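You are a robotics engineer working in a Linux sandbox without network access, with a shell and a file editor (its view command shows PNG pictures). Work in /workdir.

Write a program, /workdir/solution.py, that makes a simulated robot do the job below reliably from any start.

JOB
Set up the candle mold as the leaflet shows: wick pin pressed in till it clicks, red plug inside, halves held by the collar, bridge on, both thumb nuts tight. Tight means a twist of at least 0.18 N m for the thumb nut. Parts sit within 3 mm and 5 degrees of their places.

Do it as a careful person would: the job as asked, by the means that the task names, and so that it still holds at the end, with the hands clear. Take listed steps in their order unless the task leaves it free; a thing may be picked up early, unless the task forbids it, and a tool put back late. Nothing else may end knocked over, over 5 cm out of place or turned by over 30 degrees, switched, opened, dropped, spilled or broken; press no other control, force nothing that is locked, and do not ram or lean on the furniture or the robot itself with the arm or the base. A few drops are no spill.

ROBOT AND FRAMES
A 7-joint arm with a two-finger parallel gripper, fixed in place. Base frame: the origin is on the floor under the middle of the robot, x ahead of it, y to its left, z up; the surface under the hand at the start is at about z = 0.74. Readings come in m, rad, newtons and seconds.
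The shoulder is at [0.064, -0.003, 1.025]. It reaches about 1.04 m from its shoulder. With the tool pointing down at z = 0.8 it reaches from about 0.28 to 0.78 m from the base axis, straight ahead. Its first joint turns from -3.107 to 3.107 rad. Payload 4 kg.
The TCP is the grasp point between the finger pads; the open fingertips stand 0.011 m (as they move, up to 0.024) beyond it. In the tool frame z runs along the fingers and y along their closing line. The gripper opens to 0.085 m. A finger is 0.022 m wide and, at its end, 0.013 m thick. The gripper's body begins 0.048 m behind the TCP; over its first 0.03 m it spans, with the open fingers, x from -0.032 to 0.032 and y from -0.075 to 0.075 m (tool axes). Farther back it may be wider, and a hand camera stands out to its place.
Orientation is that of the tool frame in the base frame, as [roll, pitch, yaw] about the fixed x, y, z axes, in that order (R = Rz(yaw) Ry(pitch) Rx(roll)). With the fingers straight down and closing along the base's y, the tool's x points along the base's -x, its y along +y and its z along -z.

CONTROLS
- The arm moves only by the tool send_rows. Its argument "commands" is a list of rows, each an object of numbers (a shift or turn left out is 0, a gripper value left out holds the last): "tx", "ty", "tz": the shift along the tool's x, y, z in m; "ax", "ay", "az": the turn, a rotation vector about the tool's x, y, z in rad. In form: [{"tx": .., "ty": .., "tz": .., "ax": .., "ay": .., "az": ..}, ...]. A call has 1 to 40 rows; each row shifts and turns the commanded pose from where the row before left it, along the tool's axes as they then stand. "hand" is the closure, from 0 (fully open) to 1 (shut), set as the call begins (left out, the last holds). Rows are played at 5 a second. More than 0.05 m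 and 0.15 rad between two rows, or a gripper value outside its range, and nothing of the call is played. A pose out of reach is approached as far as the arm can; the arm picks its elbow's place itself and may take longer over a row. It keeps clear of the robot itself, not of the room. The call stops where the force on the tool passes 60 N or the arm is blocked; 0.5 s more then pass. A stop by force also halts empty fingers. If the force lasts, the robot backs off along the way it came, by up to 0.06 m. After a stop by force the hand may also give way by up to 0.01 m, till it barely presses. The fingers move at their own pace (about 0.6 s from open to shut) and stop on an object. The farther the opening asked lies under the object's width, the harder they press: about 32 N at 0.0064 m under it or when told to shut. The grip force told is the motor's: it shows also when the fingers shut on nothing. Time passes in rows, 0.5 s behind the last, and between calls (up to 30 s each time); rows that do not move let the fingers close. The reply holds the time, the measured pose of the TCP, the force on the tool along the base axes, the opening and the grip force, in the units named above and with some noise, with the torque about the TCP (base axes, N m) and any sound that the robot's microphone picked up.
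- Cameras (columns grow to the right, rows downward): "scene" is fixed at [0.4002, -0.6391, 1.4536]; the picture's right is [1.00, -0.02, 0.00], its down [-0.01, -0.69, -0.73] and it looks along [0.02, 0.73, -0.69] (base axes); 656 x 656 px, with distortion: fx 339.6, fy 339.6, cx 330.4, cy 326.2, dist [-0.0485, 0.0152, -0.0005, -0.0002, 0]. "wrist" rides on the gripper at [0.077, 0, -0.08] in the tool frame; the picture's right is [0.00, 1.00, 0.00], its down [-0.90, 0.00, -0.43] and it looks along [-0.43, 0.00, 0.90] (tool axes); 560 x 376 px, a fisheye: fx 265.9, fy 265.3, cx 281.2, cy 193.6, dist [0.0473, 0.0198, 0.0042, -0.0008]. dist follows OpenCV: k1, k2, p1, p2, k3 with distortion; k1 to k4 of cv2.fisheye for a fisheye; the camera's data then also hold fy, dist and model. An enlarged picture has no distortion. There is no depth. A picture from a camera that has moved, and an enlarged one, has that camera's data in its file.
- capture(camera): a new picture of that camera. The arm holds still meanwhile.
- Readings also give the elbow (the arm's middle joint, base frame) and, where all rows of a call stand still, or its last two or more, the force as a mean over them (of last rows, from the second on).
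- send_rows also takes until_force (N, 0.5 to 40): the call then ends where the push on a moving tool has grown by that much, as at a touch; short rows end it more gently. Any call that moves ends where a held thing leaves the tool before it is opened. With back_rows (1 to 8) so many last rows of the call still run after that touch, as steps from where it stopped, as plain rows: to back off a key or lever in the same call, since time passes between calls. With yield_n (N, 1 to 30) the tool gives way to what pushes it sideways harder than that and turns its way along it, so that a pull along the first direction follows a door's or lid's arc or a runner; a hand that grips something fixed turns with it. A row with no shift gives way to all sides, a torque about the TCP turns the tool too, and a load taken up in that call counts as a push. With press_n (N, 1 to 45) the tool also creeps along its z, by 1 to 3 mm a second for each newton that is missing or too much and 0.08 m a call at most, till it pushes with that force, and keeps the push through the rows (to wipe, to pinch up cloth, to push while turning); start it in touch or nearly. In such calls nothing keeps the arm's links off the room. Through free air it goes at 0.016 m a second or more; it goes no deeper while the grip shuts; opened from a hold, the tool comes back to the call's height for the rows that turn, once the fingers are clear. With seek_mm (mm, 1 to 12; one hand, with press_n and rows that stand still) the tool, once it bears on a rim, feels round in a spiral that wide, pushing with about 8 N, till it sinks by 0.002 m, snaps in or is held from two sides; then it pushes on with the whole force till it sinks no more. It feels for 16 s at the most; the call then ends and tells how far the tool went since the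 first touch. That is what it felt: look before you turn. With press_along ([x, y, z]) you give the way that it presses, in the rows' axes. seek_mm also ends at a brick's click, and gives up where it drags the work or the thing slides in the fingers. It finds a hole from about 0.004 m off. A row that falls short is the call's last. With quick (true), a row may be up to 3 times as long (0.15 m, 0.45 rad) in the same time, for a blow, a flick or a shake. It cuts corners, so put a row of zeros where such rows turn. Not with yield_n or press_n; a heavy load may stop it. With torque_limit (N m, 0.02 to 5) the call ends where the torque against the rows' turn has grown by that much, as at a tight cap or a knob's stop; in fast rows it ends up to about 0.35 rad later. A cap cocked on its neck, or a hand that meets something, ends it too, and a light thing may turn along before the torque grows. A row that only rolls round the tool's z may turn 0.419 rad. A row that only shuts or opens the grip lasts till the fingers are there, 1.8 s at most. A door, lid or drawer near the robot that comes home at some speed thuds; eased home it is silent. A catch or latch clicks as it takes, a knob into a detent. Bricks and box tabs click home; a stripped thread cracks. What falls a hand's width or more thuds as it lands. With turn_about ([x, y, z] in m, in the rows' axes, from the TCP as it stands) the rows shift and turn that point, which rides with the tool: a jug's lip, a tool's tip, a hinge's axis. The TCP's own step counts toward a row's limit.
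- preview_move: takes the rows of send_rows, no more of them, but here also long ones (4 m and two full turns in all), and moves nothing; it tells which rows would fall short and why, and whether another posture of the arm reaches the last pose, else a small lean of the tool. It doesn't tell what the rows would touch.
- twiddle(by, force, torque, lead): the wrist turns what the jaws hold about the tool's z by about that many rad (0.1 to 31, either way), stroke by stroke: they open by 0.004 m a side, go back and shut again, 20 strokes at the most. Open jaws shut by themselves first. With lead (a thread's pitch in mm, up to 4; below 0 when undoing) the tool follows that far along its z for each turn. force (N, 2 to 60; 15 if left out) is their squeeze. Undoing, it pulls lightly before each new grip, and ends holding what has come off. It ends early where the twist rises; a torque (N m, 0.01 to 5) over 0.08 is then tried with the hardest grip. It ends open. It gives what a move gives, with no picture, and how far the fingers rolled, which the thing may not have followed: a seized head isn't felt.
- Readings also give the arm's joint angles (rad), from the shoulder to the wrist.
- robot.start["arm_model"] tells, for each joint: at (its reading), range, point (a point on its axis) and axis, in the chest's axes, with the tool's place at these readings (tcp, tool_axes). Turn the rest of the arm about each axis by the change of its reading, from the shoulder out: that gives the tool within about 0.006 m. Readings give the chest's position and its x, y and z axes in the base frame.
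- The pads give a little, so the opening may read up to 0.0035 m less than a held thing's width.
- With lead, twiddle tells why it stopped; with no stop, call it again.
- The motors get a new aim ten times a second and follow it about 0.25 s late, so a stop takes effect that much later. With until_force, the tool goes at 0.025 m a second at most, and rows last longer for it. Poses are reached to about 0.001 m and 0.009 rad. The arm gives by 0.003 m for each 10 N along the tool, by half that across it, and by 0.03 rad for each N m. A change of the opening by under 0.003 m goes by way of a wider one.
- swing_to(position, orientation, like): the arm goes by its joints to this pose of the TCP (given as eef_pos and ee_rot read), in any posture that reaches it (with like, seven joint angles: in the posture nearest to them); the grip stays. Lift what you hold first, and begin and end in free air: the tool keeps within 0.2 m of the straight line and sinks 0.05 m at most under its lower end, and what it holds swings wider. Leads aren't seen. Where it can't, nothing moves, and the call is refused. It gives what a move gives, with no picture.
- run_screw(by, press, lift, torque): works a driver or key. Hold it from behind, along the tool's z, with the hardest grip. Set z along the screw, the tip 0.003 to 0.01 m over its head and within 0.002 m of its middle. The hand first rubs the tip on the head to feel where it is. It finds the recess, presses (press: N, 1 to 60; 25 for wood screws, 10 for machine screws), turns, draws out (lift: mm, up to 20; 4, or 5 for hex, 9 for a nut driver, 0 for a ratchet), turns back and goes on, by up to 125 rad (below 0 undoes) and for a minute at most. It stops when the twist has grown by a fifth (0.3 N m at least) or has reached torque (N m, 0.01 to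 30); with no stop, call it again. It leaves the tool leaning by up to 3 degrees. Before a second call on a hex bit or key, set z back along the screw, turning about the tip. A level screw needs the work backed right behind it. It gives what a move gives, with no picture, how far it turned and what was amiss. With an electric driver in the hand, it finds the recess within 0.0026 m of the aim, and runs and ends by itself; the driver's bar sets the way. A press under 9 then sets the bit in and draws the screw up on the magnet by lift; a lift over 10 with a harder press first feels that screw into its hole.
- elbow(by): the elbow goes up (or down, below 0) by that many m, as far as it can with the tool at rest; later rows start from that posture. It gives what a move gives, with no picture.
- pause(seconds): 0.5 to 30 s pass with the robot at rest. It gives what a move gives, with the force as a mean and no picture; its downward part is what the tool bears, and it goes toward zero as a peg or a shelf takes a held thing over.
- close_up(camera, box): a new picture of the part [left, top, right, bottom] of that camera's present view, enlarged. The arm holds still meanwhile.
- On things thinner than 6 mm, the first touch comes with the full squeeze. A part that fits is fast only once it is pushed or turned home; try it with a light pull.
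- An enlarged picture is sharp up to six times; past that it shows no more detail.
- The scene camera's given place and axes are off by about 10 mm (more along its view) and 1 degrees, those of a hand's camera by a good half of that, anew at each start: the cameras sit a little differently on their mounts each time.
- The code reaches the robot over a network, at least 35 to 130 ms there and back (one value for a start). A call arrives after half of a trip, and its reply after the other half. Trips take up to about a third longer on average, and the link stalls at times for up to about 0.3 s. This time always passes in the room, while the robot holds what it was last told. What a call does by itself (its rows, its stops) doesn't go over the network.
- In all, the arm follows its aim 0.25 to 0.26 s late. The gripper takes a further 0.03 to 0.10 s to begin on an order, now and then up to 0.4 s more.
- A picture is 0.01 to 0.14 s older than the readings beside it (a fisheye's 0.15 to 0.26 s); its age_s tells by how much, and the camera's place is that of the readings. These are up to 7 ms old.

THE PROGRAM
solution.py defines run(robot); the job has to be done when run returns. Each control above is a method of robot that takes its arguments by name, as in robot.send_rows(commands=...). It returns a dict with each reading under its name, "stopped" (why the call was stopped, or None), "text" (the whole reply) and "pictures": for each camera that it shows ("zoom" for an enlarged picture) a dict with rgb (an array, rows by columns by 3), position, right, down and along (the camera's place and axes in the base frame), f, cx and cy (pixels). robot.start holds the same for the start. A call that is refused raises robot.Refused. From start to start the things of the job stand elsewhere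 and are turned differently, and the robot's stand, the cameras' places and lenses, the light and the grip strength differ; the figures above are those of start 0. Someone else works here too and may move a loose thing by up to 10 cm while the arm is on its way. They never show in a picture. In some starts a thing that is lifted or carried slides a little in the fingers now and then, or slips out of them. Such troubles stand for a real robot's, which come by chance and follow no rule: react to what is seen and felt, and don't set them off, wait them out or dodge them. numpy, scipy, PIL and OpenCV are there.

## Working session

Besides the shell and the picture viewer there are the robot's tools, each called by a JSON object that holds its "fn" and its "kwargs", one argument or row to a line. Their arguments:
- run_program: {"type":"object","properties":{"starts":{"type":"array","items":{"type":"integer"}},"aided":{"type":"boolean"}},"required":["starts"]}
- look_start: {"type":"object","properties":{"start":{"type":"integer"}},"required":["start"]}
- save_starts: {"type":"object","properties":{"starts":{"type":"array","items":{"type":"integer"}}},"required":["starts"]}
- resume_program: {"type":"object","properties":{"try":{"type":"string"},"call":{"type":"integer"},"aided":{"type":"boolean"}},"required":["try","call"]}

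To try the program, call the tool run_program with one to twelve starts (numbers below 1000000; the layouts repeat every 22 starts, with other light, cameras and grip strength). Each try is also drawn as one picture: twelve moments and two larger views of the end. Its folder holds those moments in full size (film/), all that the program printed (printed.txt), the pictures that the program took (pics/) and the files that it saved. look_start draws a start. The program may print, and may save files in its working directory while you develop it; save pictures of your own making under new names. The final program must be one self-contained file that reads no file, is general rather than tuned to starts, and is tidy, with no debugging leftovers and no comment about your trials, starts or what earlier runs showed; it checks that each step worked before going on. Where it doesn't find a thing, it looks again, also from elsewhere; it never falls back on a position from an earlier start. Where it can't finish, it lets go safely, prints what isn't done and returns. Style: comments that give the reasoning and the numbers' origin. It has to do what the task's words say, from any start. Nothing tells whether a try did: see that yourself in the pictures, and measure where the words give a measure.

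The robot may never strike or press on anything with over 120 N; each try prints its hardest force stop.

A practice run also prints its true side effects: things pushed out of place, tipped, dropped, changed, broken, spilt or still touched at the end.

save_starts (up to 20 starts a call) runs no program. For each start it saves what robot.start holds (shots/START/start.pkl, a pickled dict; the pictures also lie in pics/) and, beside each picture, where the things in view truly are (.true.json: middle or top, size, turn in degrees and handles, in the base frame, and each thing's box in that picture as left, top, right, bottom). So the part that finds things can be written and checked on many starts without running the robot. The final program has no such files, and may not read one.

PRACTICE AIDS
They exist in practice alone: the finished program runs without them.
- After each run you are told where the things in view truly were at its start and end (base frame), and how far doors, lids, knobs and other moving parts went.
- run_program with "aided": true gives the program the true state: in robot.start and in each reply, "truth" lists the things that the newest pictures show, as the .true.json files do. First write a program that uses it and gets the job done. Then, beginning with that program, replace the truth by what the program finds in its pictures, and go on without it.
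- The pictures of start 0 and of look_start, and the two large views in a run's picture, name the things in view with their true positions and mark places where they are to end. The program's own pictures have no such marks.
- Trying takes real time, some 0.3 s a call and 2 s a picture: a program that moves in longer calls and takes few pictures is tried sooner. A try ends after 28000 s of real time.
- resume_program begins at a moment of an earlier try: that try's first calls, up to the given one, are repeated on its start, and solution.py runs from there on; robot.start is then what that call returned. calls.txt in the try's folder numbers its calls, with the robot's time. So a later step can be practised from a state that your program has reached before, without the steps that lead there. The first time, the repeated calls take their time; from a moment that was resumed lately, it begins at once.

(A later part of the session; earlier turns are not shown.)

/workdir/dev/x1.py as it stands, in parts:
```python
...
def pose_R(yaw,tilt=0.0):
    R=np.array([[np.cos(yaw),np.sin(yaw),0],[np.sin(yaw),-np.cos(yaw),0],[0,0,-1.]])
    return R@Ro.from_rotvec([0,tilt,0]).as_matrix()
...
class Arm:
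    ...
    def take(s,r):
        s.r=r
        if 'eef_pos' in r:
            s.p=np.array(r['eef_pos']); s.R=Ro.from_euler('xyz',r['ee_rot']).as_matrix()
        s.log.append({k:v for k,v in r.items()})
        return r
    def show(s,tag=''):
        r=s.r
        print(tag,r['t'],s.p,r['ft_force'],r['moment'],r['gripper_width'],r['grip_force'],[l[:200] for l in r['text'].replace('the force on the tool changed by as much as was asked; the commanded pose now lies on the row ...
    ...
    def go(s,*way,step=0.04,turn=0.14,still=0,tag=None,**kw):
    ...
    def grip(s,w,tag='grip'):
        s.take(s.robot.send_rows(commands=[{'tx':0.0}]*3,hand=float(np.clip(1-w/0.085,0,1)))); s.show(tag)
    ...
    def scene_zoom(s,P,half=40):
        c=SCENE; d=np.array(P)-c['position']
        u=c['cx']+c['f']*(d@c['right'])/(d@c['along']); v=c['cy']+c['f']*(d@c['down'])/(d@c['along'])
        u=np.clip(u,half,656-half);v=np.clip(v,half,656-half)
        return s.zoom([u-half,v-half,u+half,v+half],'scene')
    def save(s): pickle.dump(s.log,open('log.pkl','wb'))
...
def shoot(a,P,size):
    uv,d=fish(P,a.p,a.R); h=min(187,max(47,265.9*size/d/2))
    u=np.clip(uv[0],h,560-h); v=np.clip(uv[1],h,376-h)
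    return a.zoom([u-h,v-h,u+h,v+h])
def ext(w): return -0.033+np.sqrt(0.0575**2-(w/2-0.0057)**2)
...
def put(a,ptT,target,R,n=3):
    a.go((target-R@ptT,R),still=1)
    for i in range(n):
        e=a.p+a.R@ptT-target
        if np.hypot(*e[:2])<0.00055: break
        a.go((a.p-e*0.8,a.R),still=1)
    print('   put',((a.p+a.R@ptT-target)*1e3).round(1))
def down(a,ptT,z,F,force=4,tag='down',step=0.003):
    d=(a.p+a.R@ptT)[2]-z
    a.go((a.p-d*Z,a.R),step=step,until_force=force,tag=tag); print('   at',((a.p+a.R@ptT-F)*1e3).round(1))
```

```bash
cd /workdir; cat dev/vis0.py; echo ------; cat dev/ba2.py; echo ------; cat dev/meas.py; echo -----; cat dev/mont.py dev/last.sh
```

```text
import numpy as np, cv2, pickle
from scipy.spatial.transform import Rotation as Ro
from scipy.optimize import least_squares
from scipy.ndimage import map_coordinates, gaussian_filter
np.set_printoptions(precision=4,suppress=True,linewidth=200)
class View:
    def __init__(s,w,p=None,R=None):
        s.rgb=w['rgb']; s.img=cv2.GaussianBlur(w['rgb'].astype(np.float32),(0,0),0.8)
        C=np.array([w['right'],w['down'],w['along']]).T
        s.C0=Ro.from_matrix(C).as_matrix(); s.t0=np.array(w['position'],float)
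        s.f=w['f'];s.c=np.array([w['cx'],w['cy']]); s.p=p;s.R=R; s.set(np.zeros(6))
    def set(s,h):
        s.C=s.C0@Ro.from_rotvec(h[3:6]).as_matrix(); s.t=s.t0+s.C0@h[:3]
    def proj(s,P):
        c=(P-s.t)@s.C
        return s.c+s.f*c[...,:2]/c[...,2:]
    def hit(s,uv,z):
        d=np.append((np.array(uv)-s.c)/s.f,1)@s.C.T
        return s.t+d*(z-s.t[2])/d[2]
def load(run):
    L=pickle.load(open(f'/workdir/runs/{run}/log.pkl','rb')); V=[]
    for r in L[1:]:
        if 'eef_pos' in r: p=np.array(r['eef_pos']);R=Ro.from_euler('xyz',r['ee_rot']).as_matrix()
        if r.get('pictures') and 'zoom' in r['pictures'] and r['pictures']['zoom']['rgb'].shape[0]==560:
            V.append(View(r['pictures']['zoom'],p,R))
    return V
def circle(c,r,n=48,a0=0,a1=2*np.pi):
    a=a0+(a1-a0)*(np.arange(n)+.5)/n; N=np.c_[np.cos(a),np.sin(a),0*a]
    return np.array(c)+r*N,N
def line(a,b,N,n=20):
    t=(np.arange(n)+.5)[:,None]/n
    return np.array(a)*(1-t)+np.array(b)*t,np.tile(N,(n,1)).astype(float)
def normals(v,P,N):
    T=np.cross([0,0,1.],N); u=v.proj(P); t=v.proj(P+1e-4*T)-u; n=np.c_[t[:,1],-t[:,0]]; n/=np.linalg.norm(n,axis=1)[:,None]
    n*=np.sign(((v.proj(P+1e-4*N)-u)*n).sum(1))[:,None]
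    return u,n
def search(v,P,N,w,rng,minr=1.5):
    u,n=normals(v,P,N); s=np.arange(-rng-1,rng+1.01,0.5)
    q=u[:,None]+s[None,:,None]*n[:,None]
    prof=cv2.remap(v.img,q[...,0].astype(np.float32),q[...,1].astype(np.float32),cv2.INTER_CUBIC,borderMode=cv2.BORDER_REPLICATE)
    g=prof[:,:-2]-prof[:,2:]
    g=np.linalg.norm(g,axis=2) if w is None else g@np.array(w,float)
    k=np.argmax(g[:,1:-1],1)+1; i=np.arange(len(P)); a,b,c=g[i,k-1],g[i,k],g[i,k+1]
    off=s[k+1]+0.5*0.5*(a-c)/np.minimum(a-2*b+c,-1e-6)
    ok=(b>minr)&(b>=a)&(b>=c)&(u>3).all(1)&(u<556).all(1)
    return u+off[:,None]*n,n,ok
def fit(V,model,x0,free,rngs,heye=None,verbose=True):
    x=dict(x0)
    for rng in rngs:
        obs=[]
        for v in V:
            if heye: heye(v,x)
            obs.append([(search(v,P,N,w,rng),vis) for P,N,w,vis in model(x,v)])
        def res(z,split=False):
            y=dict(x); y.update(zip(free,z)); out=[]
            for v,o in zip(V,obs):
                if heye: heye(v,y)
                out.append([((v.proj(P)-q)*n).sum(1)[ok&vis] for (P,N,w,_),((q,n,ok),vis) in zip(model(y,v),o)])
            return out if split else np.concatenate([np.concatenate(o) for o in out])
        r=least_squares(res,[x[k] for k in free],loss='cauchy',f_scale=max(0.4,rng/6),x_scale=1e-3,max_nfev=15)
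        x.update(zip(free,r.x))
        if verbose: print(rng,len(r.fun),np.median(abs(r.fun)))
    return x,res(r.x,True)
def draw(v,curves,scale=1):
    im=cv2.resize(v.rgb,None,fx=scale,fy=scale,interpolation=cv2.INTER_CUBIC)
    for P,N,w,vis in curves:
        for u in v.proj(P[vis]): cv2.circle(im,tuple(np.round(((u+.5)*scale-.5)*16).astype(int)),12,(255,0,255),-1,cv2.LINE_AA,4)
    return im
------
from vis0 import *
import sys
from mont import mont
V=load('005_start2')[:26]
MOUNT_P=np.array([0.077,0,-0.0794]); MOUNT_R=Ro.from_euler('xyz',[-0.445,0,np.pi/2]).as_matrix()
for v in V:
    v.Cg,v.tg=v.C0,v.t0
def heye(v,x):
    B=Ro.from_rotvec([x['b0'],x['b1'],x['b2']]).as_matrix()
    if sys.argv[1]=='eef': v.C0=B@v.R@MOUNT_R; v.t0=v.p+B@v.R@MOUNT_P
    else: v.C0=B@v.Cg
    v.set(np.array([x['h%d'%i] for i in range(6)]))
def model(x,v):
    out=[];a,b,z=x['a'],x['b'],x['z']; Rz=Ro.from_euler('z',x['yaw']).as_matrix(); o=np.array([x['x'],x['y'],0])
    def add(PN,w,sil=0):
        P,N=PN;P=P@Rz.T+o;N=N@Rz.T
        out.append((P,N,w,(((v.t-P)*N).sum(1)*sil<=0)))
    for s in (1,-1):
        add(line([s*b,-a*.95,z],[s*b,a*.95,z],[s,0,0],30),[-1,0,1],1)
        add(line([-b*.95,s*a,z],[b*.95,s*a,z],[0,s,0],20),[-1,0,1],1)
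        h=x['hole']; z2=x['z2']
        add(line([s*h,-h*.7,z2],[s*h,h*.7,z2],[s,0,0],6),[-.3,-.3,-.3])
        add(line([-h*.7,s*h,z2],[h*.7,s*h,z2],[0,s,0],6),[-.3,-.3,-.3])
        add(circle([0,s*x['post'],x['ztop']],x['rtop'],16),[.3,.3,.3])
        add(circle([0,s*x['post'],x['zsh']],x['rsh'],24),[.3,.3,.3])
        add(circle([0,0,x['zr']],x['ro'],24,s*.3,s*2.84),[.3,.3,.3],-1)
        add(circle([0,0,x['zr']],x['ri'],24,s*.3,s*2.84),[-.3,-.3,-.3],1)
    return out
x=dict(x=.6398,y=.2203,yaw=0.003,a=.075,b=.05,z=.755,z2=.755,hole=.003,post=.052,ztop=.858,rtop=.002,zsh=.835,rsh=.0056,zr=0.761,ro=0.029,ri=0.025,b0=0,b1=0,b2=0,h0=.0023,h1=-.007,h2=-.0017,h3=0,h4=-.007,h5=-.009)
fr=[k for k in x if k not in ('a','b','b0','b1','b2')]
x,r=fit(V,model,x,fr,[5,3,2],heye);print({k:round(float(v),5) for k,v in x.items()})
x,r=fit(V,model,x,fr+['b0','b1','b2'],[2,2],heye);print({k:round(float(v),5) for k,v in x.items()})
pickle.dump(x,open('x005_%s.pkl'%sys.argv[1],'wb'))
------
from vis0 import *
from mont import mont
V=load('005_start2'); x=pickle.load(open('x005_cam.pkl','rb'))
B=Ro.from_rotvec([x['b0'],x['b1'],x['b2']]).as_matrix()
for v in V:
    v.C0=B@v.C0; v.t0=v.t0+[0.64-x['x'],0.22-x['y'],0.858-x['ztop']]; v.set(np.array([x['h%d'%i] for i in range(6)]))
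def ortho(v,c,z,half,res=0.0001):
    g=np.arange(-half,half,res)+res/2; X,Y=np.meshgrid(c[0]+g,c[1]-g)
    u=v.proj(np.dstack([X,Y,0*X+z])).astype(np.float32)
    return cv2.remap(v.rgb,u[...,0],u[...,1],cv2.INTER_CUBIC)
def grid(im,step=50):
    im=im.copy(); n=im.shape[0]
    for k in range(n//2%step,n,step):
        im[k,::6]=(0,0,255); im[::6,k]=(0,0,255)
    return im
if __name__=='__main__':
    def show(x): print({k:round(float(v),5) for k,v in x.items()})
    G=[.3,.3,.3]; nG=[-.3,-.3,-.3]
    def mk(fn):
        def model(x,v):
            out=[]
            for (P,N),w,sil in fn(x): out.append((P,N,w,(((v.t-P)*N).sum(1)*sil<=0)))
            return out
        return model
    ims=[]
    m=mk(lambda x:[(circle([x['x'],x['y'],x['z']],x['r']),[1,-1,0],1),(circle([x['x'],x['y'],x['zh']],x['rh']),[-1,0,0],-1)])
    x,r=fit(V[26:30],m,dict(x=.519,y=.32,z=.757,r=.0183,zh=.757,rh=.003),['x','y','z','r','zh','rh'],[10,6,4,3],verbose=False);show(x); ims+=[draw(v,m(x,v)) for v in V[28:30]]
    def half(x):
        a=x['a']; d=np.array([np.cos(a),np.sin(a),0]); t=np.array([-d[1],d[0],0]); c=np.array([x['x'],x['y'],x['z']])
        o=[(circle(c,x['ro'],40,a-1.5,a+1.5),[0,0,1],0),(circle(c,x['ri'],40,a-1.5,a+1.5),[0,0,-1],0)]
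        for s in (1,-1):
            o.append((line(c+s*t*.0205+d*x['e'],c+s*t*.022+d*x['e'],-d,5),[0,0,1],0))
            f=c*[1,1,0]+[0,0,x['zf']]
            o.append((line(f+s*t*.025+d*x['f0'],f+s*t*.030+d*x['f0'],-d,8),[0,0,1],0))
            o.append((line(f+s*t*.025+d*x['f1'],f+s*t*.030+d*x['f1'],d,8),[0,0,1],0))
            o.append((line(f+s*t*x['fr']+d*.0008,f+s*t*x['fr']+d*.0022,s*t,5),[0,0,1],0))
        return o
    m=mk(half); a=np.radians(174)
    x,r=fit(V[30:34],m,dict(x=.496-.0115*np.cos(a),y=.427-.0115*np.sin(a),a=a,z=.82,ro=.023,ri=.020,e=0,zf=.79,f0=0,f1=.003,fr=.031),['x','y','a','z','ro','ri','e'],[10,6,4,3],verbose=False)
    x,r=fit(V[30:34],m,x,['zf'],[25,20,10],verbose=False)
    x,r=fit(V[30:34],m,x,list(x),[6,4,3],verbose=False);show(x); ims+=[draw(v,m(x,v)) for v in V[31:34]]
    m=mk(lambda x:[(circle([x['x'],x['y'],x['z']],x['r']),[0,1,-1],1),(circle([x['x'],x['y'],x['zh']],x['rh']),[0,-1,0],0)])
    x,r=fit(V[34:38],m,dict(x=.521,y=.144,z=.757,r=.029,zh=.758,rh=.025),['x','y','z','r','zh','rh'],[10,6,4,3],verbose=False);show(x); ims+=[draw(v,m(x,v)) for v in V[36:38]]
    def br(x):
        a=x['a']; d=np.array([np.cos(a),np.sin(a),0]); t=np.array([-d[1],d[0],0]); c=np.array([x['x'],x['y'],x['z']])
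        o=[(circle(c,x['rm'],20),nG,-1)]
        for s in (1,-1):
            o.append((circle(c+s*d*x['p'],x['rs'],20),nG,-1))
            o.append((line(c+s*t*x['w']-d*.06,c+s*t*x['w']+d*.06,s*t,30),[-1,0,0],1))
            o.append((line(c+s*d*x['l']-t*.008,c+s*d*x['l']+t*.008,s*d,8),[-1,0,0],1))
        return o
    m=mk(br)
    x=dict(x=.74,y=.087,a=np.radians(160),z=.752,rm=.003,rs=.0035,p=.052,w=.01,l=.066)
    x,r=fit(V[38:42],m,x,list(x),[6,4,3],verbose=False);show(x); ims+=[draw(v,m(x,v)) for v in V[40:42]]
    m=mk(lambda x:[(circle([x['x'],x['y'],x['z']],x['r']),[0,1,0],0),(circle([x['x'],x['y'],x['zh']],x['rh']),[0,-1,0],0)])
    x,r=fit(V[42:46],m,dict(x=.62,y=-.027,z=.756,r=.013,zh=.756,rh=.004),['x','y','z','r','zh','rh'],[10,6,4,3],verbose=False);show(x); ims+=[draw(v,m(x,v)) for v in V[43:46]]
    mont(ims,4,size=480)
-----
import sys,glob
from PIL import Image, ImageDraw
def mont(fs,cols=3,out='/tmp/m.png',size=None):
    ims=[Image.open(f).convert('RGB') if isinstance(f,str) else Image.fromarray(f) for f in fs]
    if size: 
        for i in ims: i.thumbnail((size,size),Image.LANCZOS)
    W=max(i.width for i in ims);H=max(i.height for i in ims)
    cols=min(cols,len(ims))
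    im=Image.new('RGB',(W*cols,H*((len(ims)+cols-1)//cols)))
    for k,i in enumerate(ims):
        im.paste(i,(W*(k%cols),H*(k//cols)))
        if isinstance(fs[k],str): ImageDraw.Draw(im).text((W*(k%cols)+3,H*(k//cols)+3),fs[k].split('/')[-1],fill=(255,0,255))
    im.save(out)
if __name__=='__main__':
    a=sys.argv[1:]; cols=int(a[0]); size=int(a[1]) or None
    mont(a[2:],cols,size=size)
#!/bin/bash
# usage: last.sh cols size  -> montage of the last run's zooms
cd /workdir; d=$(ls -d runs/* | tail -1); echo $d; date; tail -1 $d/calls.txt; cd $d/pics; python3 /workdir/dev/mont.py $1 $2 $(ls *zoom.png)
```

View /workdir/start0/pics/000_scene.png

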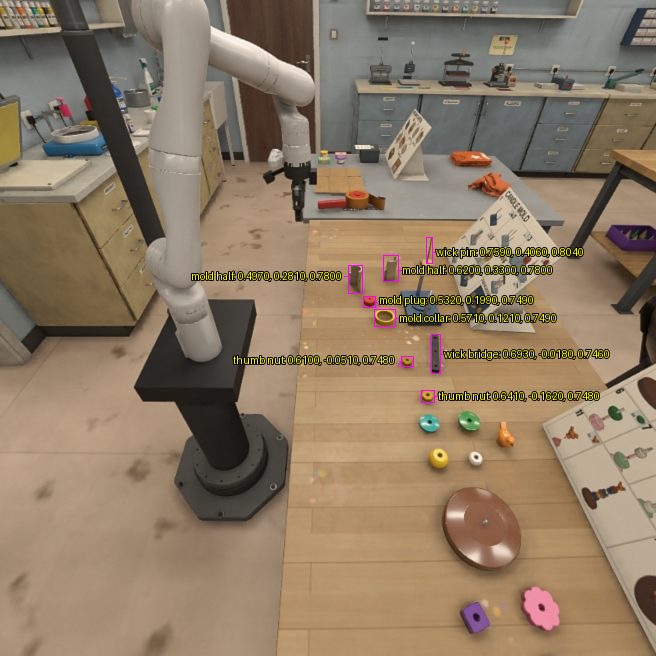

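View /workdir/start0/pics/000_wrist.png

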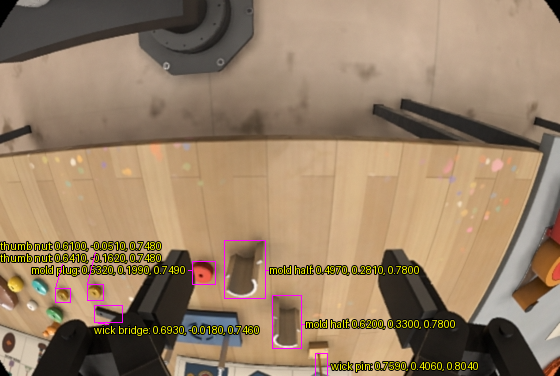

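```bash
cd /workdir; for f in e3 e4 e5 e6 e7; do echo "#### $f"; cat dev/$f.py; done; tail -5 runs/011_start2/calls.txt; cat shots/2/pics/*scene*.true.json | head -150
```

```text
#### e3
def run(robot):
    a=Arm(robot)
    F=np.array([0.6401,0.2197,0.756])
    pin=np.array([0.7075,0.456,0.838])
    R=pose_R(np.pi,-0.5)
    tcp=lambda G,R: G-R@[0,0,0.012]
    a.go((tcp(pin+[-0.03,0,0.1],R),R),tag='over',hand=0.6)
    a.take(robot.elbow(by=0.2)); a.show('elbow'); print(a.r['joint angles'])
    for yaw in (np.pi-0.6,np.pi):
        R1=pose_R(yaw,-0.5)
        a.go((tcp(pin,R1)-R1@[0,0,0.07],R1),still=3,tag='view'); shoot(a,pin-[0,0,0.035],0.15)
    a.go((tcp(pin,R),R),step=0.02,tag='at'); a.fine(tcp(pin,R),R,verbose=True)
    shoot(a,pin-[0,0,0.035],0.15)
    a.grip(0); shoot(a,pin-[0,0,0.035],0.15)
    a.go((a.p+0.035*Z,R),step=0.01,still=3,tag='lift'); shoot(a,pin,0.15); shoot(a,pin-[0,0,0.056],0.04)
    R2=pose_R(np.pi-0.2,-0.5)
    a.go((tcp(pin+[-0.03,0,0.125],R),R),(tcp(F+[-0.02,0,0.21],R2),R2),step=0.025,tag='carry')
    a.go((tcp(F+[0,0,0.092+0.008],R2),R2),step=0.02); a.fine(tcp(F+[0,0,0.092+0.004],R2),R2,verbose=True)
    shoot(a,F+0.04*Z,0.15); shoot(a,F,0.04); a.scene_zoom(F+0.06*Z)
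    a.save()
#### e4
def run(robot):
    a=Arm(robot)
    def step(d,w=(0,0,0),still=1):
        t=a.R.T@np.array(d)*1e-3; w=a.R.T@np.array(w)*1e-3
        a.take(robot.send_rows(commands=[dict(tx=t[0],ty=t[1],tz=t[2],ax=w[0],ay=w[1],az=w[2])]+[{'tx':0.0}]*still))
        a.zoom([150,30,410,290]); a.log[-1]['d']=(d,(a.R@w*1e3).round(1))
    step([0,0,0]);step([0,0,5])
    for d in ([.2,0,0],[-.2,0,0],[0,.2,0],[0,-.2,0]):
        for i in range(6): step(d)
    for w in ([2,0,0],[-2,0,0]):
        for i in range(6): step([0,0,0],w)
    a.save()
#### e5
def run(robot):
    a=Arm(robot)
    F=np.array([0.6401,0.2197,0.756])
    endT=a.R.T@(np.array([0.6441,0.2194,0.7607])-a.p)
    ax=np.array([0.6405,0.2197,0.852])-[0.6441,0.2194,0.7607]; ax/=np.linalg.norm(ax)
    R=Ro.from_rotvec(np.cross(ax,Z)).as_matrix()@a.R
    end=lambda: a.p+a.R@endT
    a.go((F+0.004*Z-R@endT,R),still=1); print(end()-F)
    for i in range(2):
        a.go((a.p+(F+0.003*Z-end()),a.R),still=1); print(end()-F)
    a.go((a.p-0.02*Z,a.R),step=0.002,until_force=3,tag='touch'); print(end()-F)
    for i in range(12):
        t=a.R.T@(-0.001*Z)
        a.take(robot.send_rows(commands=[dict(tx=t[0],ty=t[1],tz=t[2]),{'tx':0},{'tx':0}])); a.show('push'); print(end()-F)
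        if a.r['ft_force'][2]>35 or 'click' in a.r['text']: break
    shoot(a,F+0.04*Z,0.15)
    a.grip(0.025)
    a.go((a.p+0.06*Z,a.R),tag='up'); shoot(a,F+0.04*Z,0.15)
    # plug
    P=np.array([0.5194,0.3196,0.74]); R=pose_R(0.8)
    a.go((P+0.17*Z,pose_R(2.0)),(P+0.12*Z,R),hand=0.35)
    G=P+(0.009+ext(0.037))*Z
    a.go((G+0.03*Z,R),still=2); shoot(a,P+0.018*Z,0.06)
    a.go((G,R),step=0.015,tag='at plug'); 
    a.grip(0.030); bot=a.R.T@(P-a.p)
    a.go((G+0.14*Z,R),still=2,tag='lifted'); shoot(a,a.p+a.R@bot+0.018*Z,0.06)
    R=pose_R(np.pi/2)
    a.go((F+0.115*Z-R@bot,R)); a.fine(F+0.110*Z-R@bot,R,2,True); shoot(a,a.p+a.R@bot+0.018*Z,0.06); a.scene_zoom(F+0.08*Z)
    a.go((F+0.020*Z-R@bot,R),step=0.005,until_force=4,tag='plug down'); print(a.p+a.R@bot-F)
    a.go((a.p+0.002*Z,R)); a.scene_zoom(F+0.08*Z)
    a.grip(0.048)
    a.take(robot.pause(seconds=1)); a.show()
    a.go((F+0.17*Z,R),still=2,tag='up'); shoot(a,F+0.04*Z,0.15); a.scene_zoom(F+0.08*Z)
    a.save()
#### e6
def run(robot):
    a=Arm(robot); a.show('start')
    F=np.array([0.6401,0.2197,0.756])
    R=a.R; p0=a.p.copy()
    for i in range(4):
        t=a.R.T@(-0.001*Z)
        a.take(robot.send_rows(commands=[dict(tx=2*t[0],ty=2*t[1],tz=2*t[2]),{'tx':0},{'tx':0}])); a.show('push')
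        if a.r['ft_force'][2]>22: break
    a.go((a.p+0.0045*Z,R),step=0.002,still=3,tag='relax')
    a.go((a.p+0.002*Z,R),step=0.002,still=3,tag='pull')
    a.go((a.p-0.002*Z,R),step=0.002,still=3,tag='relax')
    a.grip(0.025)
    a.go((a.p+0.06*Z,a.R),tag='up')
    R=pose_R(np.pi/2)
    def look():
        a.go((F+0.17*Z,R),still=3,hand=0.6); shoot(a,F+0.1*Z,0.06)
    look()
    for dx in (-0.002,0.003):
        a.go((F+[dx,0,0.115],R),still=1); a.grip(0.0); a.grip(0.0); a.grip(0.03)
        look()
    a.save()
#### e7
def run(robot):
    a=Arm(robot); a.show('start')
    F=np.array([0.6401,0.2197,0.756])
    for yaw in (np.pi/2,0.1):
        R=pose_R(yaw); a.go((F+0.15*Z,R),hand=0.8); put(a,np.zeros(3),F+0.115*Z,R); a.grip(0); a.grip(0.016); a.go((F+0.15*Z,R))
    # plug
    P=np.array([0.5194,0.3196,0.74]); R=pose_R(0.8)
    a.go((P+0.17*Z,R),hand=0.35)
    G=P+(0.007+ext(0.037))*Z
    a.go((G+0.01*Z,R)); put(a,np.zeros(3),G,R)
    a.grip(0.0); bot=np.array([(a.R.T@(P-a.p))[0],0,(a.R.T@(P-a.p))[2]])
    a.go((G+0.14*Z,R),tag='lifted')
    R=pose_R(np.pi/2)
    a.go((F+0.115*Z-R@bot,R)); put(a,bot,F+0.108*Z,R)
    down(a,bot,0.756,F,3,'plug down')
    a.go((a.p+0.003*Z,a.R)); a.scene_zoom(F+0.06*Z)
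    a.grip(0.045)
    a.take(robot.pause(seconds=1)); a.show()
    a.go((F+0.17*Z,R),still=2,tag='up'); shoot(a,F+0.04*Z,0.12)
    # halves
    for C,ang,tilt,side in ((np.array([0.50735,0.4258,0.74]),3.0387,0,1),(np.array([0.7557,0.2744,0.74]),np.radians(7),0.25,-1)):
        d=np.array([np.cos(ang),np.sin(ang),0])
        yaw=ang-np.pi if tilt==0 else ang
        R=pose_R(yaw,tilt)
        padT=np.array([0,0,ext(0.046)-0.010])
        G=C+(0.0115+0.010*np.sin(tilt))*d+0.066*Z
        a.go((G+0.10*Z-R@padT,R),hand=0.22); a.go((G+0.03*Z-R@padT,R),still=2); shoot(a,C+0.06*Z,0.09)
        put(a,padT,G,R); a.grip(0.0); shoot(a,C+0.06*Z,0.09)
        bot=a.R.T@(C-a.p); bot[1]=0; Rh=a.R
        a.go((a.p+0.045*Z,a.R),still=2,tag='lifted'); shoot(a,C+0.105*Z,0.09)
        turn=(side*np.pi/2-ang+np.pi)%(2*np.pi)-np.pi
        R=Ro.from_rotvec(turn*Z).as_matrix()@Rh
        S=F+[-0.09,side*0.012,0.028]
        if tilt: 
            a.go((a.p+[-0.02,0,0.085],a.R)); a.go((S+0.085*Z-R@bot,R),step=0.025)
        a.go((S-R@bot,R),step=0.025,tag='stage')
        a.go((F+[0,side*0.012,0.028]-R@bot,R),step=0.015,tag='in')
        put(a,bot,F+[0,side*0.0005,0.022],R); shoot(a,F+0.06*Z,0.11); a.scene_zoom(F+0.06*Z)
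        down(a,bot,0.752,F,5,'half down',0.002)
        a.grip(0.054); a.go((a.p+0.07*Z,a.R),still=2,tag='up'); shoot(a,F+0.06*Z,0.11); a.scene_zoom(F+0.06*Z)
    a.save()
131 159.1 s send_rows
132 160.4 s send_rows
133 161.8 s send_rows
134 161.9 s close_up
135 162.0 s close_up
{"time_s": 0.0, "things": [{"name": "mold plug", "centre": [0.519, 0.32, 0.749], "size": [0.037, 0.037, 0.018], "yaw": 5.0, "tilt": 0, "foot_top_z": [0.74, 0.758], "box": [362, 254, 373, 263]}, {"name": "mold half", "centre": [0.767, 0.276, 0.78], "size": [0.023, 0.062, 0.08], "yaw": 7.0, "tilt": 0, "foot_top_z": [0.74, 0.82], "box": [424, 234, 440, 260]}, {"name": "mold half", "centre": [0.496, 0.427, 0.78], "size": [0.023, 0.062, 0.08], "yaw": 174.0, "tilt": 0, "foot_top_z": [0.74, 0.82], "box": [347, 228, 356, 253]}, {"name": "mold collar", "centre": [0.521, 0.144, 0.749], "size": [0.058, 0.058, 0.018], "yaw": -87.0, "tilt": 0, "foot_top_z": [0.74, 0.758], "box": [380, 276, 399, 290]}, {"name": "wick bridge", "centre": [0.74, 0.087, 0.746], "size": [0.132, 0.02, 0.012], "yaw": 160.0, "tilt": 0, "foot_top_z": [0.74, 0.752], "box": [435, 277, 478, 283]}, {"name": "wick pin", "centre": [0.709, 0.456, 0.804], "size": [0.005, 0.005, 0.115], "yaw": 180.0, "tilt": 2, "foot_top_z": [0.746, 0.861], "box": [395, 210, 399, 234]}, {"name": "thumb nut", "centre": [0.54, 0.003, 0.748], "size": [0.028, 0.028, 0.016], "yaw": -38.0, "tilt": 0, "foot_top_z": [0.74, 0.756], "box": [412, 301, 422, 309]}, {"name": "thumb nut", "centre": [0.62, -0.027, 0.748], "size": [0.028, 0.028, 0.016], "yaw": -89.0, "tilt": 0, "foot_top_z": [0.74, 0.756], "box": [441, 301, 451, 309]}, {"name": "mold foot", "centre": [0.64, 0.22, 0.799], "size": [0.15, 0.1, 0.118], "yaw": -90.0, "tilt": 0, "foot_top_z": [0.74, 0.858], "box": [388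, 230, 434, 281]}]}
```

```bash
cd /workdir; cat > dev/e8.py <<'EOF'
def run(robot):
    a=Arm(robot); a.show('start')
    F=np.array([0.6401,0.2197,0.756])
    # collar
    P=np.array([0.5212,0.144,0.74]); R=pose_R(np.pi/2)
    a.go((F+0.17*Z,R),(P+0.19*Z,R),hand=0.0)
    G=P+(0.005+ext(0.058))*Z
    a.go((G+0.04*Z,R),still=2); shoot(a,P+0.018*Z,0.09)
    put(a,np.zeros(3),G,R)
    a.grip(0.0); bot=np.array([(a.R.T@(P-a.p))[0],0,(a.R.T@(P-a.p))[2]])
    a.go((G+0.14*Z,R),still=2,tag='lifted'); shoot(a,a.p+a.R@bot+0.018*Z,0.09)
    a.go((F+0.115*Z-R@bot,R)); put(a,bot,F+0.086*Z,R); shoot(a,a.p+a.R@bot+0.018*Z,0.09); a.scene_zoom(F+0.08*Z)
    down(a,bot,0.756+0.04,F,5,'collar down',0.002)
    a.scene_zoom(F+0.06*Z)
    a.grip(0.068)
    a.go((F+0.17*Z,R),still=2,tag='up'); shoot(a,F+0.07*Z,0.12)
    # bridge
    P=np.array([0.74,0.087,0.74]); ang=np.radians(-20); R=pose_R(ang)
    a.go((P+0.19*Z,R),hand=0.5)
    G=P+(0.003+ext(0.02))*Z
    a.go((G+0.04*Z,R),still=2); shoot(a,P+0.012*Z,0.16)
    put(a,np.zeros(3),G,R)
    a.grip(0.0); bot=np.array([(a.R.T@(P-a.p))[0],0,(a.R.T@(P-a.p))[2]])
    a.go((G+0.14*Z,R),still=2,tag='lifted'); shoot(a,a.p+a.R@bot+0.012*Z,0.16)
    R=pose_R(np.pi/2)
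    a.go((F+0.125*Z-R@bot,R)); put(a,bot,F+0.108*Z,R); shoot(a,a.p+a.R@bot+0.012*Z,0.16); a.scene_zoom(F+0.08*Z)
    down(a,bot,0.756+0.07,F,5,'bridge down',0.002)
    a.scene_zoom(F+0.06*Z)
    a.save()
EOF
cat dev/x1.py dev/e8.py > solution.py
```

```text
(no output)
```

{"fn": "resume_program", "kwargs": {
  "try": "011_start2",
  "call": 135
}}

```text
start 2: the program ran to its end; ended at 207 s after 32 calls; force stops 0; side effects: pillar bridge is still touched; picture: runs/012_start2/film.png
truly, at the start (base frame, m): mold plug middle [0.519, 0.32, 0.749], turned 5.0 degrees; mold half middle [0.767, 0.276, 0.78], turned 7.0 degrees; mold half middle [0.496, 0.427, 0.78], turned 174.0 degrees; mold collar middle [0.521, 0.144, 0.749], turned -87.0 degrees; wick bridge middle [0.74, 0.087, 0.746], turned 160.0 degrees; wick pin middle [0.709, 0.456, 0.804], turned 180.0 degrees; thumb nut middle [0.54, 0.003, 0.748], turned -38.0 degrees; thumb nut middle [0.62, -0.027, 0.748], turned -89.0 degrees; mold foot middle [0.64, 0.22, 0.799], turned -90.0 degrees
truly, at the end (base frame, m): mold half middle [0.64, 0.208, 0.796], turned -89.0 degrees; mold half middle [0.64, 0.232, 0.796], turned 91.0 degrees; mold collar middle [0.64, 0.22, 0.813], turned -87.0 degrees; wick bridge middle [0.641, 0.22, 0.842], turned -90.0 degrees; wick pin middle [0.64, 0.22, 0.802], turned 168.0 degrees; thumb nut middle [0.54, 0.003, 0.748], turned -38.0 degrees; thumb nut middle [0.62, -0.027, 0.748], turned -89.0 degrees; mold foot middle [0.64, 0.22, 0.799], turned -90.0 degrees; leaflet middle [0.943, 0.289, 0.873], turned -93.0 degrees; clay bowl bead middle [0.67, -0.185, 0.751], turned -70.0 degrees; clay wheel bead middle [0.58, -0.185, 0.748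], turned -70.0 degrees
start 162.9 [0.6405 0.2073 0.9012] [-0.2, 0.0, 0.1] [0.0, 0.0, 0.01] 0.0538 0.0 ['8.05 times; it has an f, cx and cy of its own']
   put [-0.4 -0.3 -0.1]
grip 175.2 [0.5208 0.1437 0.7646] [-0.3, -0.6, -0.5] [0.01, -0.03, 0.02] 0.058 27.5 ['mean force: [0.1, 0.18, 0.4]']
lifted 176.9 [0.5213 0.1442 0.9037] [-0.5, 1.0, -0.1] [0.01, 0.0, 0.02] 0.058 27.5 ['mean force: [-0.59, -0.03, 1.03]']
   put [-0.1  0.1 -0.5]
collar down 185.7 [0.6402 0.2195 0.8289] [0.2, -0.1, 0.3] [0.0, 0.0, 0.01] 0.058 27.9 ['stopped in row 22: touch']
   at [ 0.1  0.2 48.3]
grip 187.2 [0.6403 0.2195 0.8288] [0.0, 0.0, 0.0] [-0.01, 0.0, 0.0] 0.0679 0.1 ['mean force: [-0.08, -0.02, -0.04]']
up 188.7 [0.6384 0.22   0.9252] [-0.6, 0.0, 0.7] [0.03, 0.01, -0.01] 0.0679 0.1 ['mean force: [-0.33, -0.32, 0.69]']
   put [0.2 0.3 0.3]
grip 196.7 [0.7404 0.0872 0.7685] [0.1, 0.2, 1.7] [-0.04, -0.01, 0.01] 0.0199 28.0 ['mean force: [-0.25, -0.29, 2.01]']
lifted 198.4 [0.7393 0.0865 0.9077] [-0.3, 0.1, -0.5] [0.0, 0.02, -0.01] 0.0199 27.7 ['mean force: [-0.08, -0.16, 0.23]']
   put [ 0.3 -0.2 -0.2]
bridge down 207.1 [0.6408 0.2202 0.865 ] [-1.0, 0.3, 0.1] [0.01, 0.03, 0.0] 0.0199 28.2 ['stopped in row 17: touch']
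   at [ 0.7  0.1 80.5]
```

```bash
cd /workdir; bash dev/last.sh 4 480; cat runs/012_start2/calls.txt | tail -3
```

```text
runs/012_start2
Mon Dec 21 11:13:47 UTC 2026
167 207.2 s close_up
165 203.1 s close_up
166 207.1 s send_rows
167 207.2 s close_up
```

View /tmp/m.png

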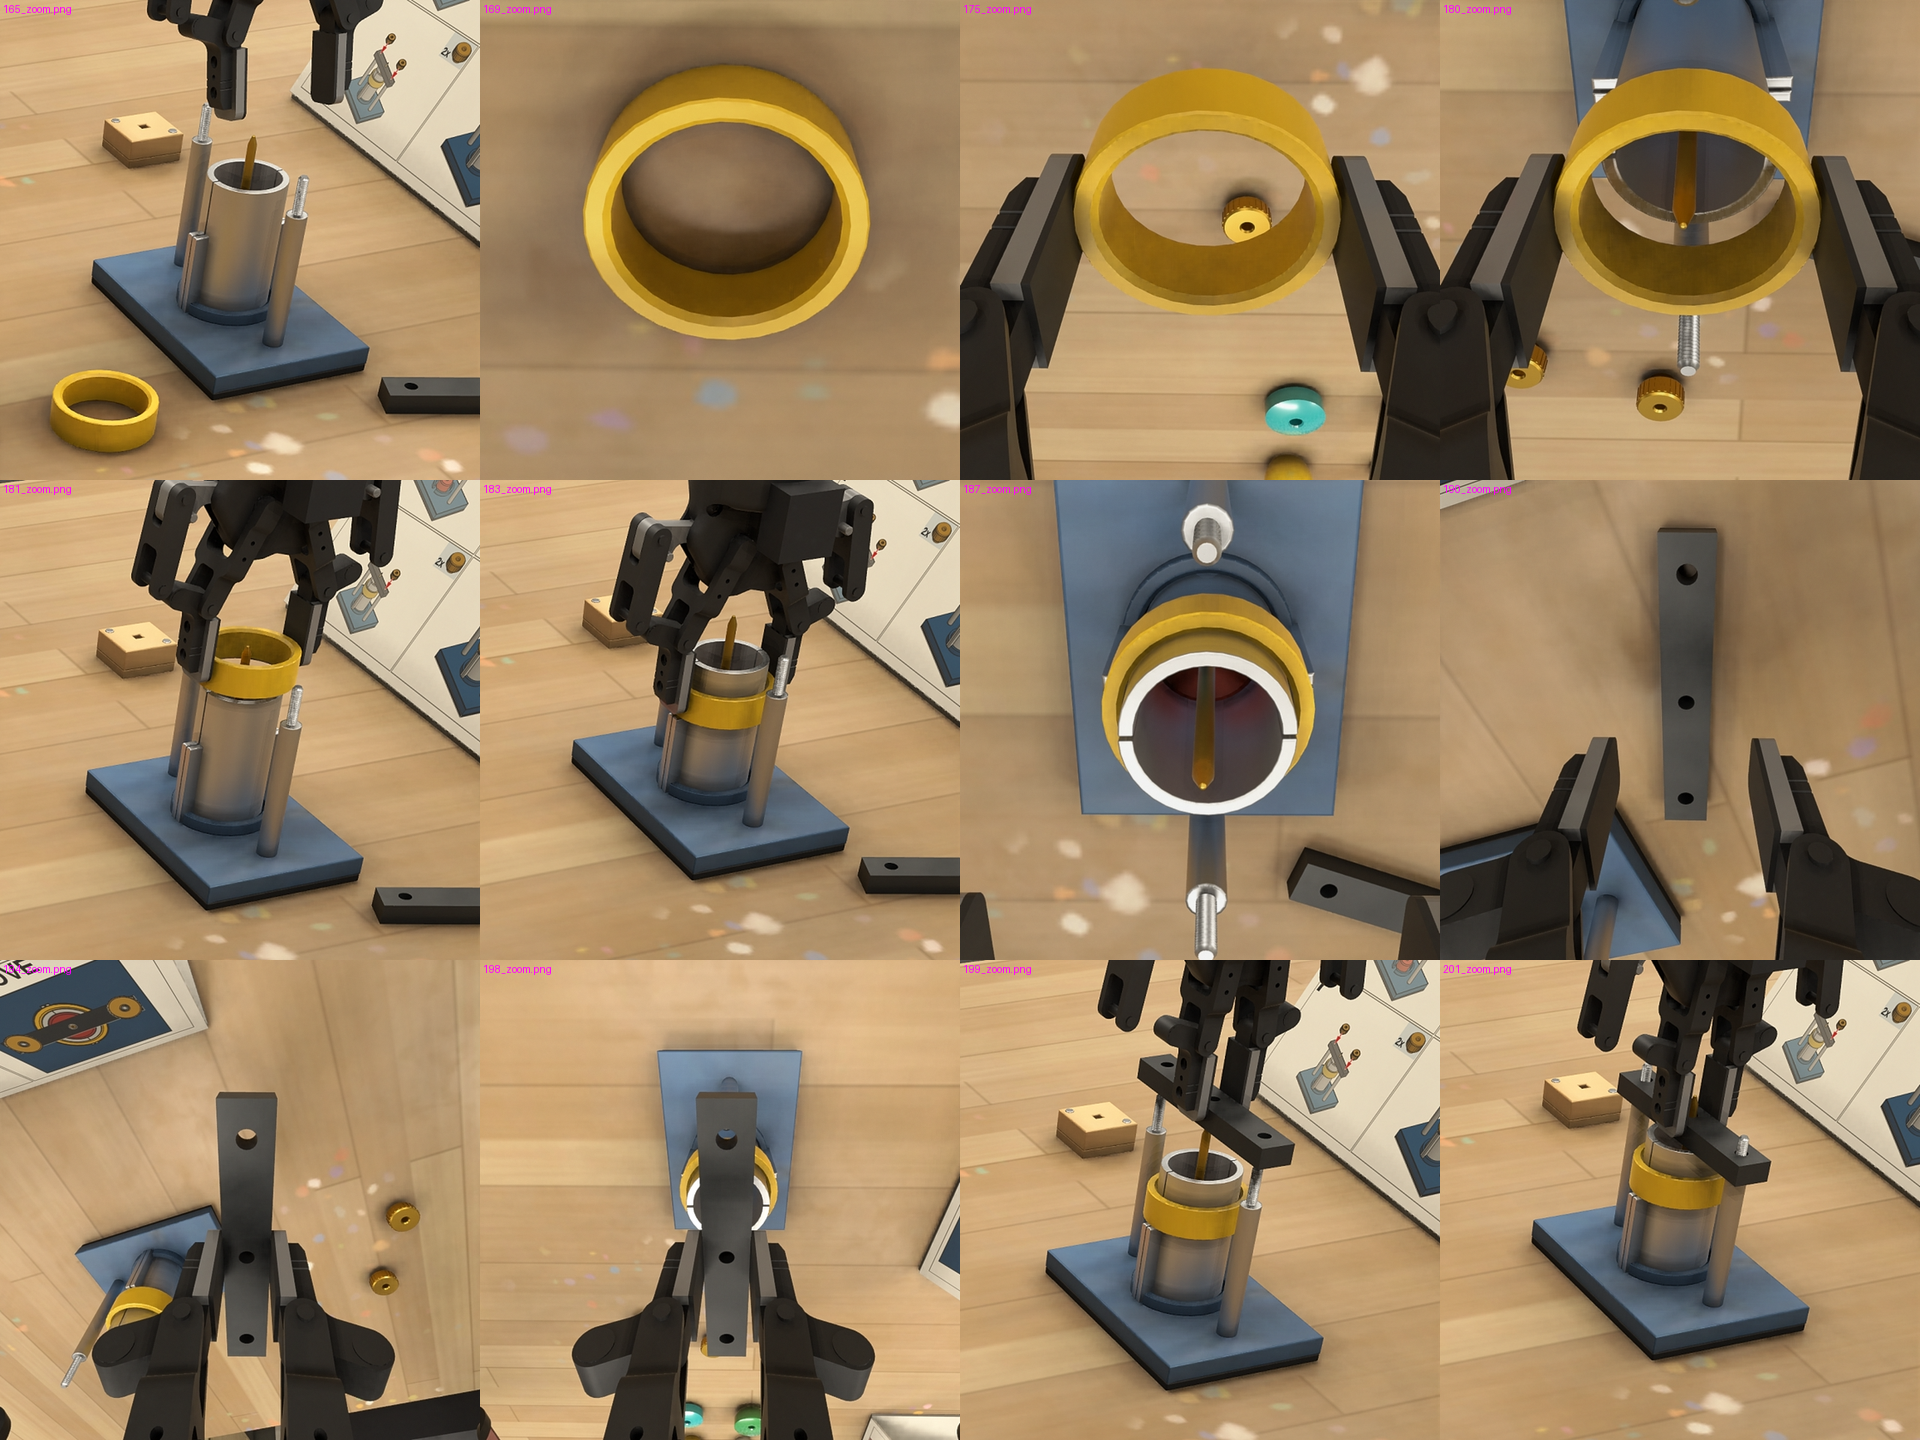

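```bash
cd /workdir; cat > dev/e9.py <<'EOF'
def run(robot):
    a=Arm(robot); a.show('start')
    F=np.array([0.6401,0.2197,0.756])
    a.grip(0.032)
    a.go((a.p+0.07*Z,a.R),still=2,tag='up'); shoot(a,F+0.09*Z,0.16)
    for P,s in ((np.array([0.6202,-0.027,0.74]),-1),(np.array([0.540,0.003,0.74]),1)):
        R=pose_R(np.pi/2)
        a.go((P+0.19*Z,R),hand=0.45)
        G=P+(0.005+ext(0.028))*Z
        a.go((G+0.03*Z,R),still=2); shoot(a,P+0.016*Z,0.05)
        put(a,np.zeros(3),G,R)
        a.grip(0.0); bot=np.array([(a.R.T@(P-a.p))[0],0,(a.R.T@(P-a.p))[2]])
        a.go((G+0.14*Z,R),still=2,tag='lifted'); shoot(a,a.p+a.R@bot+0.016*Z,0.05)
        S=F+[0,s*0.052,0]
        a.go((S+0.125*Z-R@bot,R)); put(a,bot,S+0.106*Z,R); shoot(a,a.p+a.R@bot+0.016*Z,0.07); a.scene_zoom(S+0.11*Z,25)
        down(a,bot,0.756+0.09,S,4,'nut down',0.002)
        a.scene_zoom(S+0.11*Z,25)
        for i in range(6):
            r=a.take(robot.twiddle(by=31,torque=0.25,lead=1.0)); a.show('twiddle'); print(r['text'][-600:]); print(r['joint angles'], (a.p+a.R@bot-S)*1e3)
            a.scene_zoom(S+0.11*Z,25)
            if r['stopped']: break
        a.go((a.p+0.06*Z,a.R),still=2,tag='up'); shoot(a,S+0.11*Z,0.05)
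        break
    a.save()
EOF
cat dev/x1.py dev/e9.py > solution.py
```

```text
(no output)
```

{"fn": "resume_program", "kwargs": {
  "try": "012_start2",
  "call": 167
}}

```text
start 2: the program ran to its end; ended at 408 s after 27 calls; force stops 0; side effects: none; picture: runs/013_start2/film.png
truly, at the start (base frame, m): mold plug middle [0.519, 0.32, 0.749], turned 5.0 degrees; mold half middle [0.767, 0.276, 0.78], turned 7.0 degrees; mold half middle [0.496, 0.427, 0.78], turned 174.0 degrees; mold collar middle [0.521, 0.144, 0.749], turned -87.0 degrees; wick bridge middle [0.74, 0.087, 0.746], turned 160.0 degrees; wick pin middle [0.709, 0.456, 0.804], turned 180.0 degrees; thumb nut middle [0.54, 0.003, 0.748], turned -38.0 degrees; thumb nut middle [0.62, -0.027, 0.748], turned -89.0 degrees; mold foot middle [0.64, 0.22, 0.799], turned -90.0 degrees
truly, at the end (base frame, m): mold half middle [0.64, 0.208, 0.796], turned -89.0 degrees; mold half middle [0.64, 0.231, 0.796], turned 91.0 degrees; mold collar middle [0.64, 0.22, 0.813], turned -86.0 degrees; wick bridge middle [0.641, 0.22, 0.842], turned -90.0 degrees; wick pin middle [0.64, 0.22, 0.802], turned 168.0 degrees; thumb nut middle [0.54, 0.003, 0.748], turned -38.0 degrees; thumb nut middle [0.64, 0.168, 0.856], turned -110.0 degrees; mold foot middle [0.64, 0.22, 0.799], turned -90.0 degrees; leaflet middle [0.943, 0.289, 0.873], turned -93.0 degrees; clay bowl bead middle [0.67, -0.185, 0.751], turned -70.0 degrees; clay wheel bead middle [0.58, -0.185, 0.748], turned -70.0 degrees; clay bird middle [0.735, -0.23, 0.763], turned -90.0 degrees
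.1, 0.5, -1.0] [0.01, -0.01, -0.02] 0.0279 27.9 ['mean force: [-0.28, -0.03, 0.16]']
   put [-0.3  0.3  0.3]
nut down 226.2 [0.6399 0.1682 0.8838] [-0.3, -0.4, 0.3] [0.05, 0.03, -0.01] 0.0279 27.4 ['stopped in row 7: touch']
   at [-0.1 -0.  98.2]
twiddle 289.2 [0.6402 0.1677 0.8812] [-0.6, 1.0, -0.5] [0.02, 0.03, 0.02] 0.042 0.0 ['mean force: [0.02, -0.03, 0.08]', 'fingers rolled: 17.104', 'strokes: 6']
t: 289.2
eef_pos: [0.6402, 0.1677, 0.8812]
ee_rot: [3.141, 0.0, -2.974]
ft_force: [-0.6, 1.0, -0.5]
mean force: [0.02, -0.03, 0.08]
moment: [0.02, 0.03, 0.02]
gripper_width: 0.042
grip_force: 0.0
joint angles: [0.597, 0.902, 0.705, 1.136, -0.559, 1.285, -2.909]
elbow: [0.3381, 0.1808, 1.2808]
chest position: [-0.0, -0.0, 1.0247]
chest axes: [[1.0, 0.0, 0.0], [0.0, 1.0, 0.0], [0.0, 0.0, 1.0]]
fingers rolled: 17.104
strokes: 6
[0.597, 0.902, 0.705, 1.136, -0.559, 1.285, -2.909] [ 0.551   0.0941 95.6   ]
twiddle 359.0 [0.6401 0.1674 0.8797] [0.7, -0.4, 0.6] [-0.01, -0.02, -0.02] 0.042 0.1 ['mean force: [-0.04, -0.19, -0.41]', 'fingers rolled: 15.533', 'strokes: 6']
t: 359.0
eef_pos: [0.6401, 0.1674, 0.8797]
ee_rot: [3.129, -0.002, -2.803]
ft_force: [0.7, -0.4, 0.6]
mean force: [-0.04, -0.19, -0.41]
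moment: [-0.01, -0.02, -0.02]
gripper_width: 0.042
grip_force: 0.1
joint angles: [0.562, 0.892, 0.637, 1.133, -0.517, 1.272, -2.761]
elbow: [0.3456, 0.1693, 1.287]
chest position: [-0.0, -0.0, 1.0247]
chest axes: [[1.0, 0.0, 0.0], [0.0, 1.0, 0.0], [0.0, 0.0, 1.0]]
fingers rolled: 15.533
strokes: 6
[0.562, 0.892, 0.637, 1.133, -0.517, 1.272, -2.761] [ 0.2546  0.1848 94.1015]
twiddle 406.2 [0.64   0.1668 0.8787] [0.5, -0.3, -0.4] [-0.01, 0.0, -0.03] 0.0429 0.2 ['mean force: [0.14, 0.11, -0.18]', 'fingers rolled: 5.411', 'strokes: 5', 'stopped: the twist at the wrist rose to the torque asked for']
t: 406.2
eef_pos: [0.64, 0.1668, 0.8787]
ee_rot: [3.141, 0.014, -1.403]
ft_force: [0.5, -0.3, -0.4]
mean force: [0.14, 0.11, -0.18]
moment: [-0.01, 0.0, -0.03]
gripper_width: 0.0429
grip_force: 0.2
joint angles: [0.419, 0.843, 0.316, 1.133, -0.267, 1.203, -1.51]
elbow: [0.3521, 0.1245, 1.3007]
chest position: [-0.0, -0.0, 1.0247]
chest axes: [[1.0, 0.0, 0.0], [0.0, 1.0, 0.0], [0.0, 0.0, 1.0]]
fingers rolled: 5.411
strokes: 5
stopped: the twist at the wrist rose to the torque asked for
[0.419, 0.843, 0.316, 1.133, -0.267, 1.203, -1.51] [-0.2634 -0.0405 93.1093]
up 407.7 [0.64   0.167  0.9393] [0.0, -0.9, -1.3] [0.02, -0.01, 0.0] 0.0429 0.1 ['mean force: [-0.09, 0.01, 0.47]']
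```

```bash
cd /workdir; bash dev/last.sh 4 480; cat runs/013_start2/printed.txt | head -12; cat runs/013_start2/calls.txt | tail -28
```

```text
runs/013_start2
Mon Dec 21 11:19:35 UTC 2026
194 407.7 s close_up
start 207.5 [0.641  0.2199 0.8636] [-0.5, -0.1, 0.5] [0.0, 0.0, 0.01] 0.0198 27.7 ['8.05 times; it has an f, cx and cy of its own']
grip 208.9 [0.641  0.2199 0.8636] [0.0, 0.3, 1.1] [0.01, 0.02, 0.03] 0.0324 0.0 ['mean force: [-0.18, 0.07, -0.06]']
up 210.2 [0.6399 0.2203 0.9335] [-0.8, 0.0, 0.2] [0.03, 0.01, -0.01] 0.0324 0.1 ['mean force: [-0.15, 0.27, 0.49]']
   put [0.2 0.4 0.8]
grip 216.6 [ 0.6205 -0.0266  0.7696] [-0.7, 0.6, 0.1] [0.01, -0.01, 0.0] 0.0279 27.3 ['mean force: [-0.11, -0.1, 0.19]']
lifted 218.4 [ 0.6186 -0.0271  0.9094] [0.1, 0.5, -1.0] [0.01, -0.01, -0.02] 0.0279 27.9 ['mean force: [-0.28, -0.03, 0.16]']
   put [-0.3  0.3  0.3]
nut down 226.2 [0.6399 0.1682 0.8838] [-0.3, -0.4, 0.3] [0.05, 0.03, -0.01] 0.0279 27.4 ['stopped in row 7: touch']
   at [-0.1 -0.  98.2]
twiddle 289.2 [0.6402 0.1677 0.8812] [-0.6, 1.0, -0.5] [0.02, 0.03, 0.02] 0.042 0.0 ['mean force: [0.02, -0.03, 0.08]', 'fingers rolled: 17.104', 'strokes: 6']
t: 289.2
eef_pos: [0.6402, 0.1677, 0.8812]
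167 207.5 s close_up
168 208.9 s send_rows
169 210.2 s send_rows
170 210.3 s close_up
171 212.3 s send_rows
172 214.1 s send_rows
173 214.1 s close_up
174 215.3 s send_rows
175 216.6 s send_rows
176 218.4 s send_rows
177 218.5 s close_up
178 220.1 s send_rows
179 221.1 s send_rows
180 222.1 s send_rows
181 223.0 s send_rows
182 224.0 s send_rows
183 224.1 s close_up
184 224.2 s close_up
185 226.2 s send_rows
186 226.3 s close_up
187 289.2 s twiddle
188 289.3 s close_up
189 359.0 s twiddle
190 359.1 s close_up
191 406.2 s twiddle
192 406.2 s close_up
193 407.7 s send_rows
194 407.7 s close_up
```

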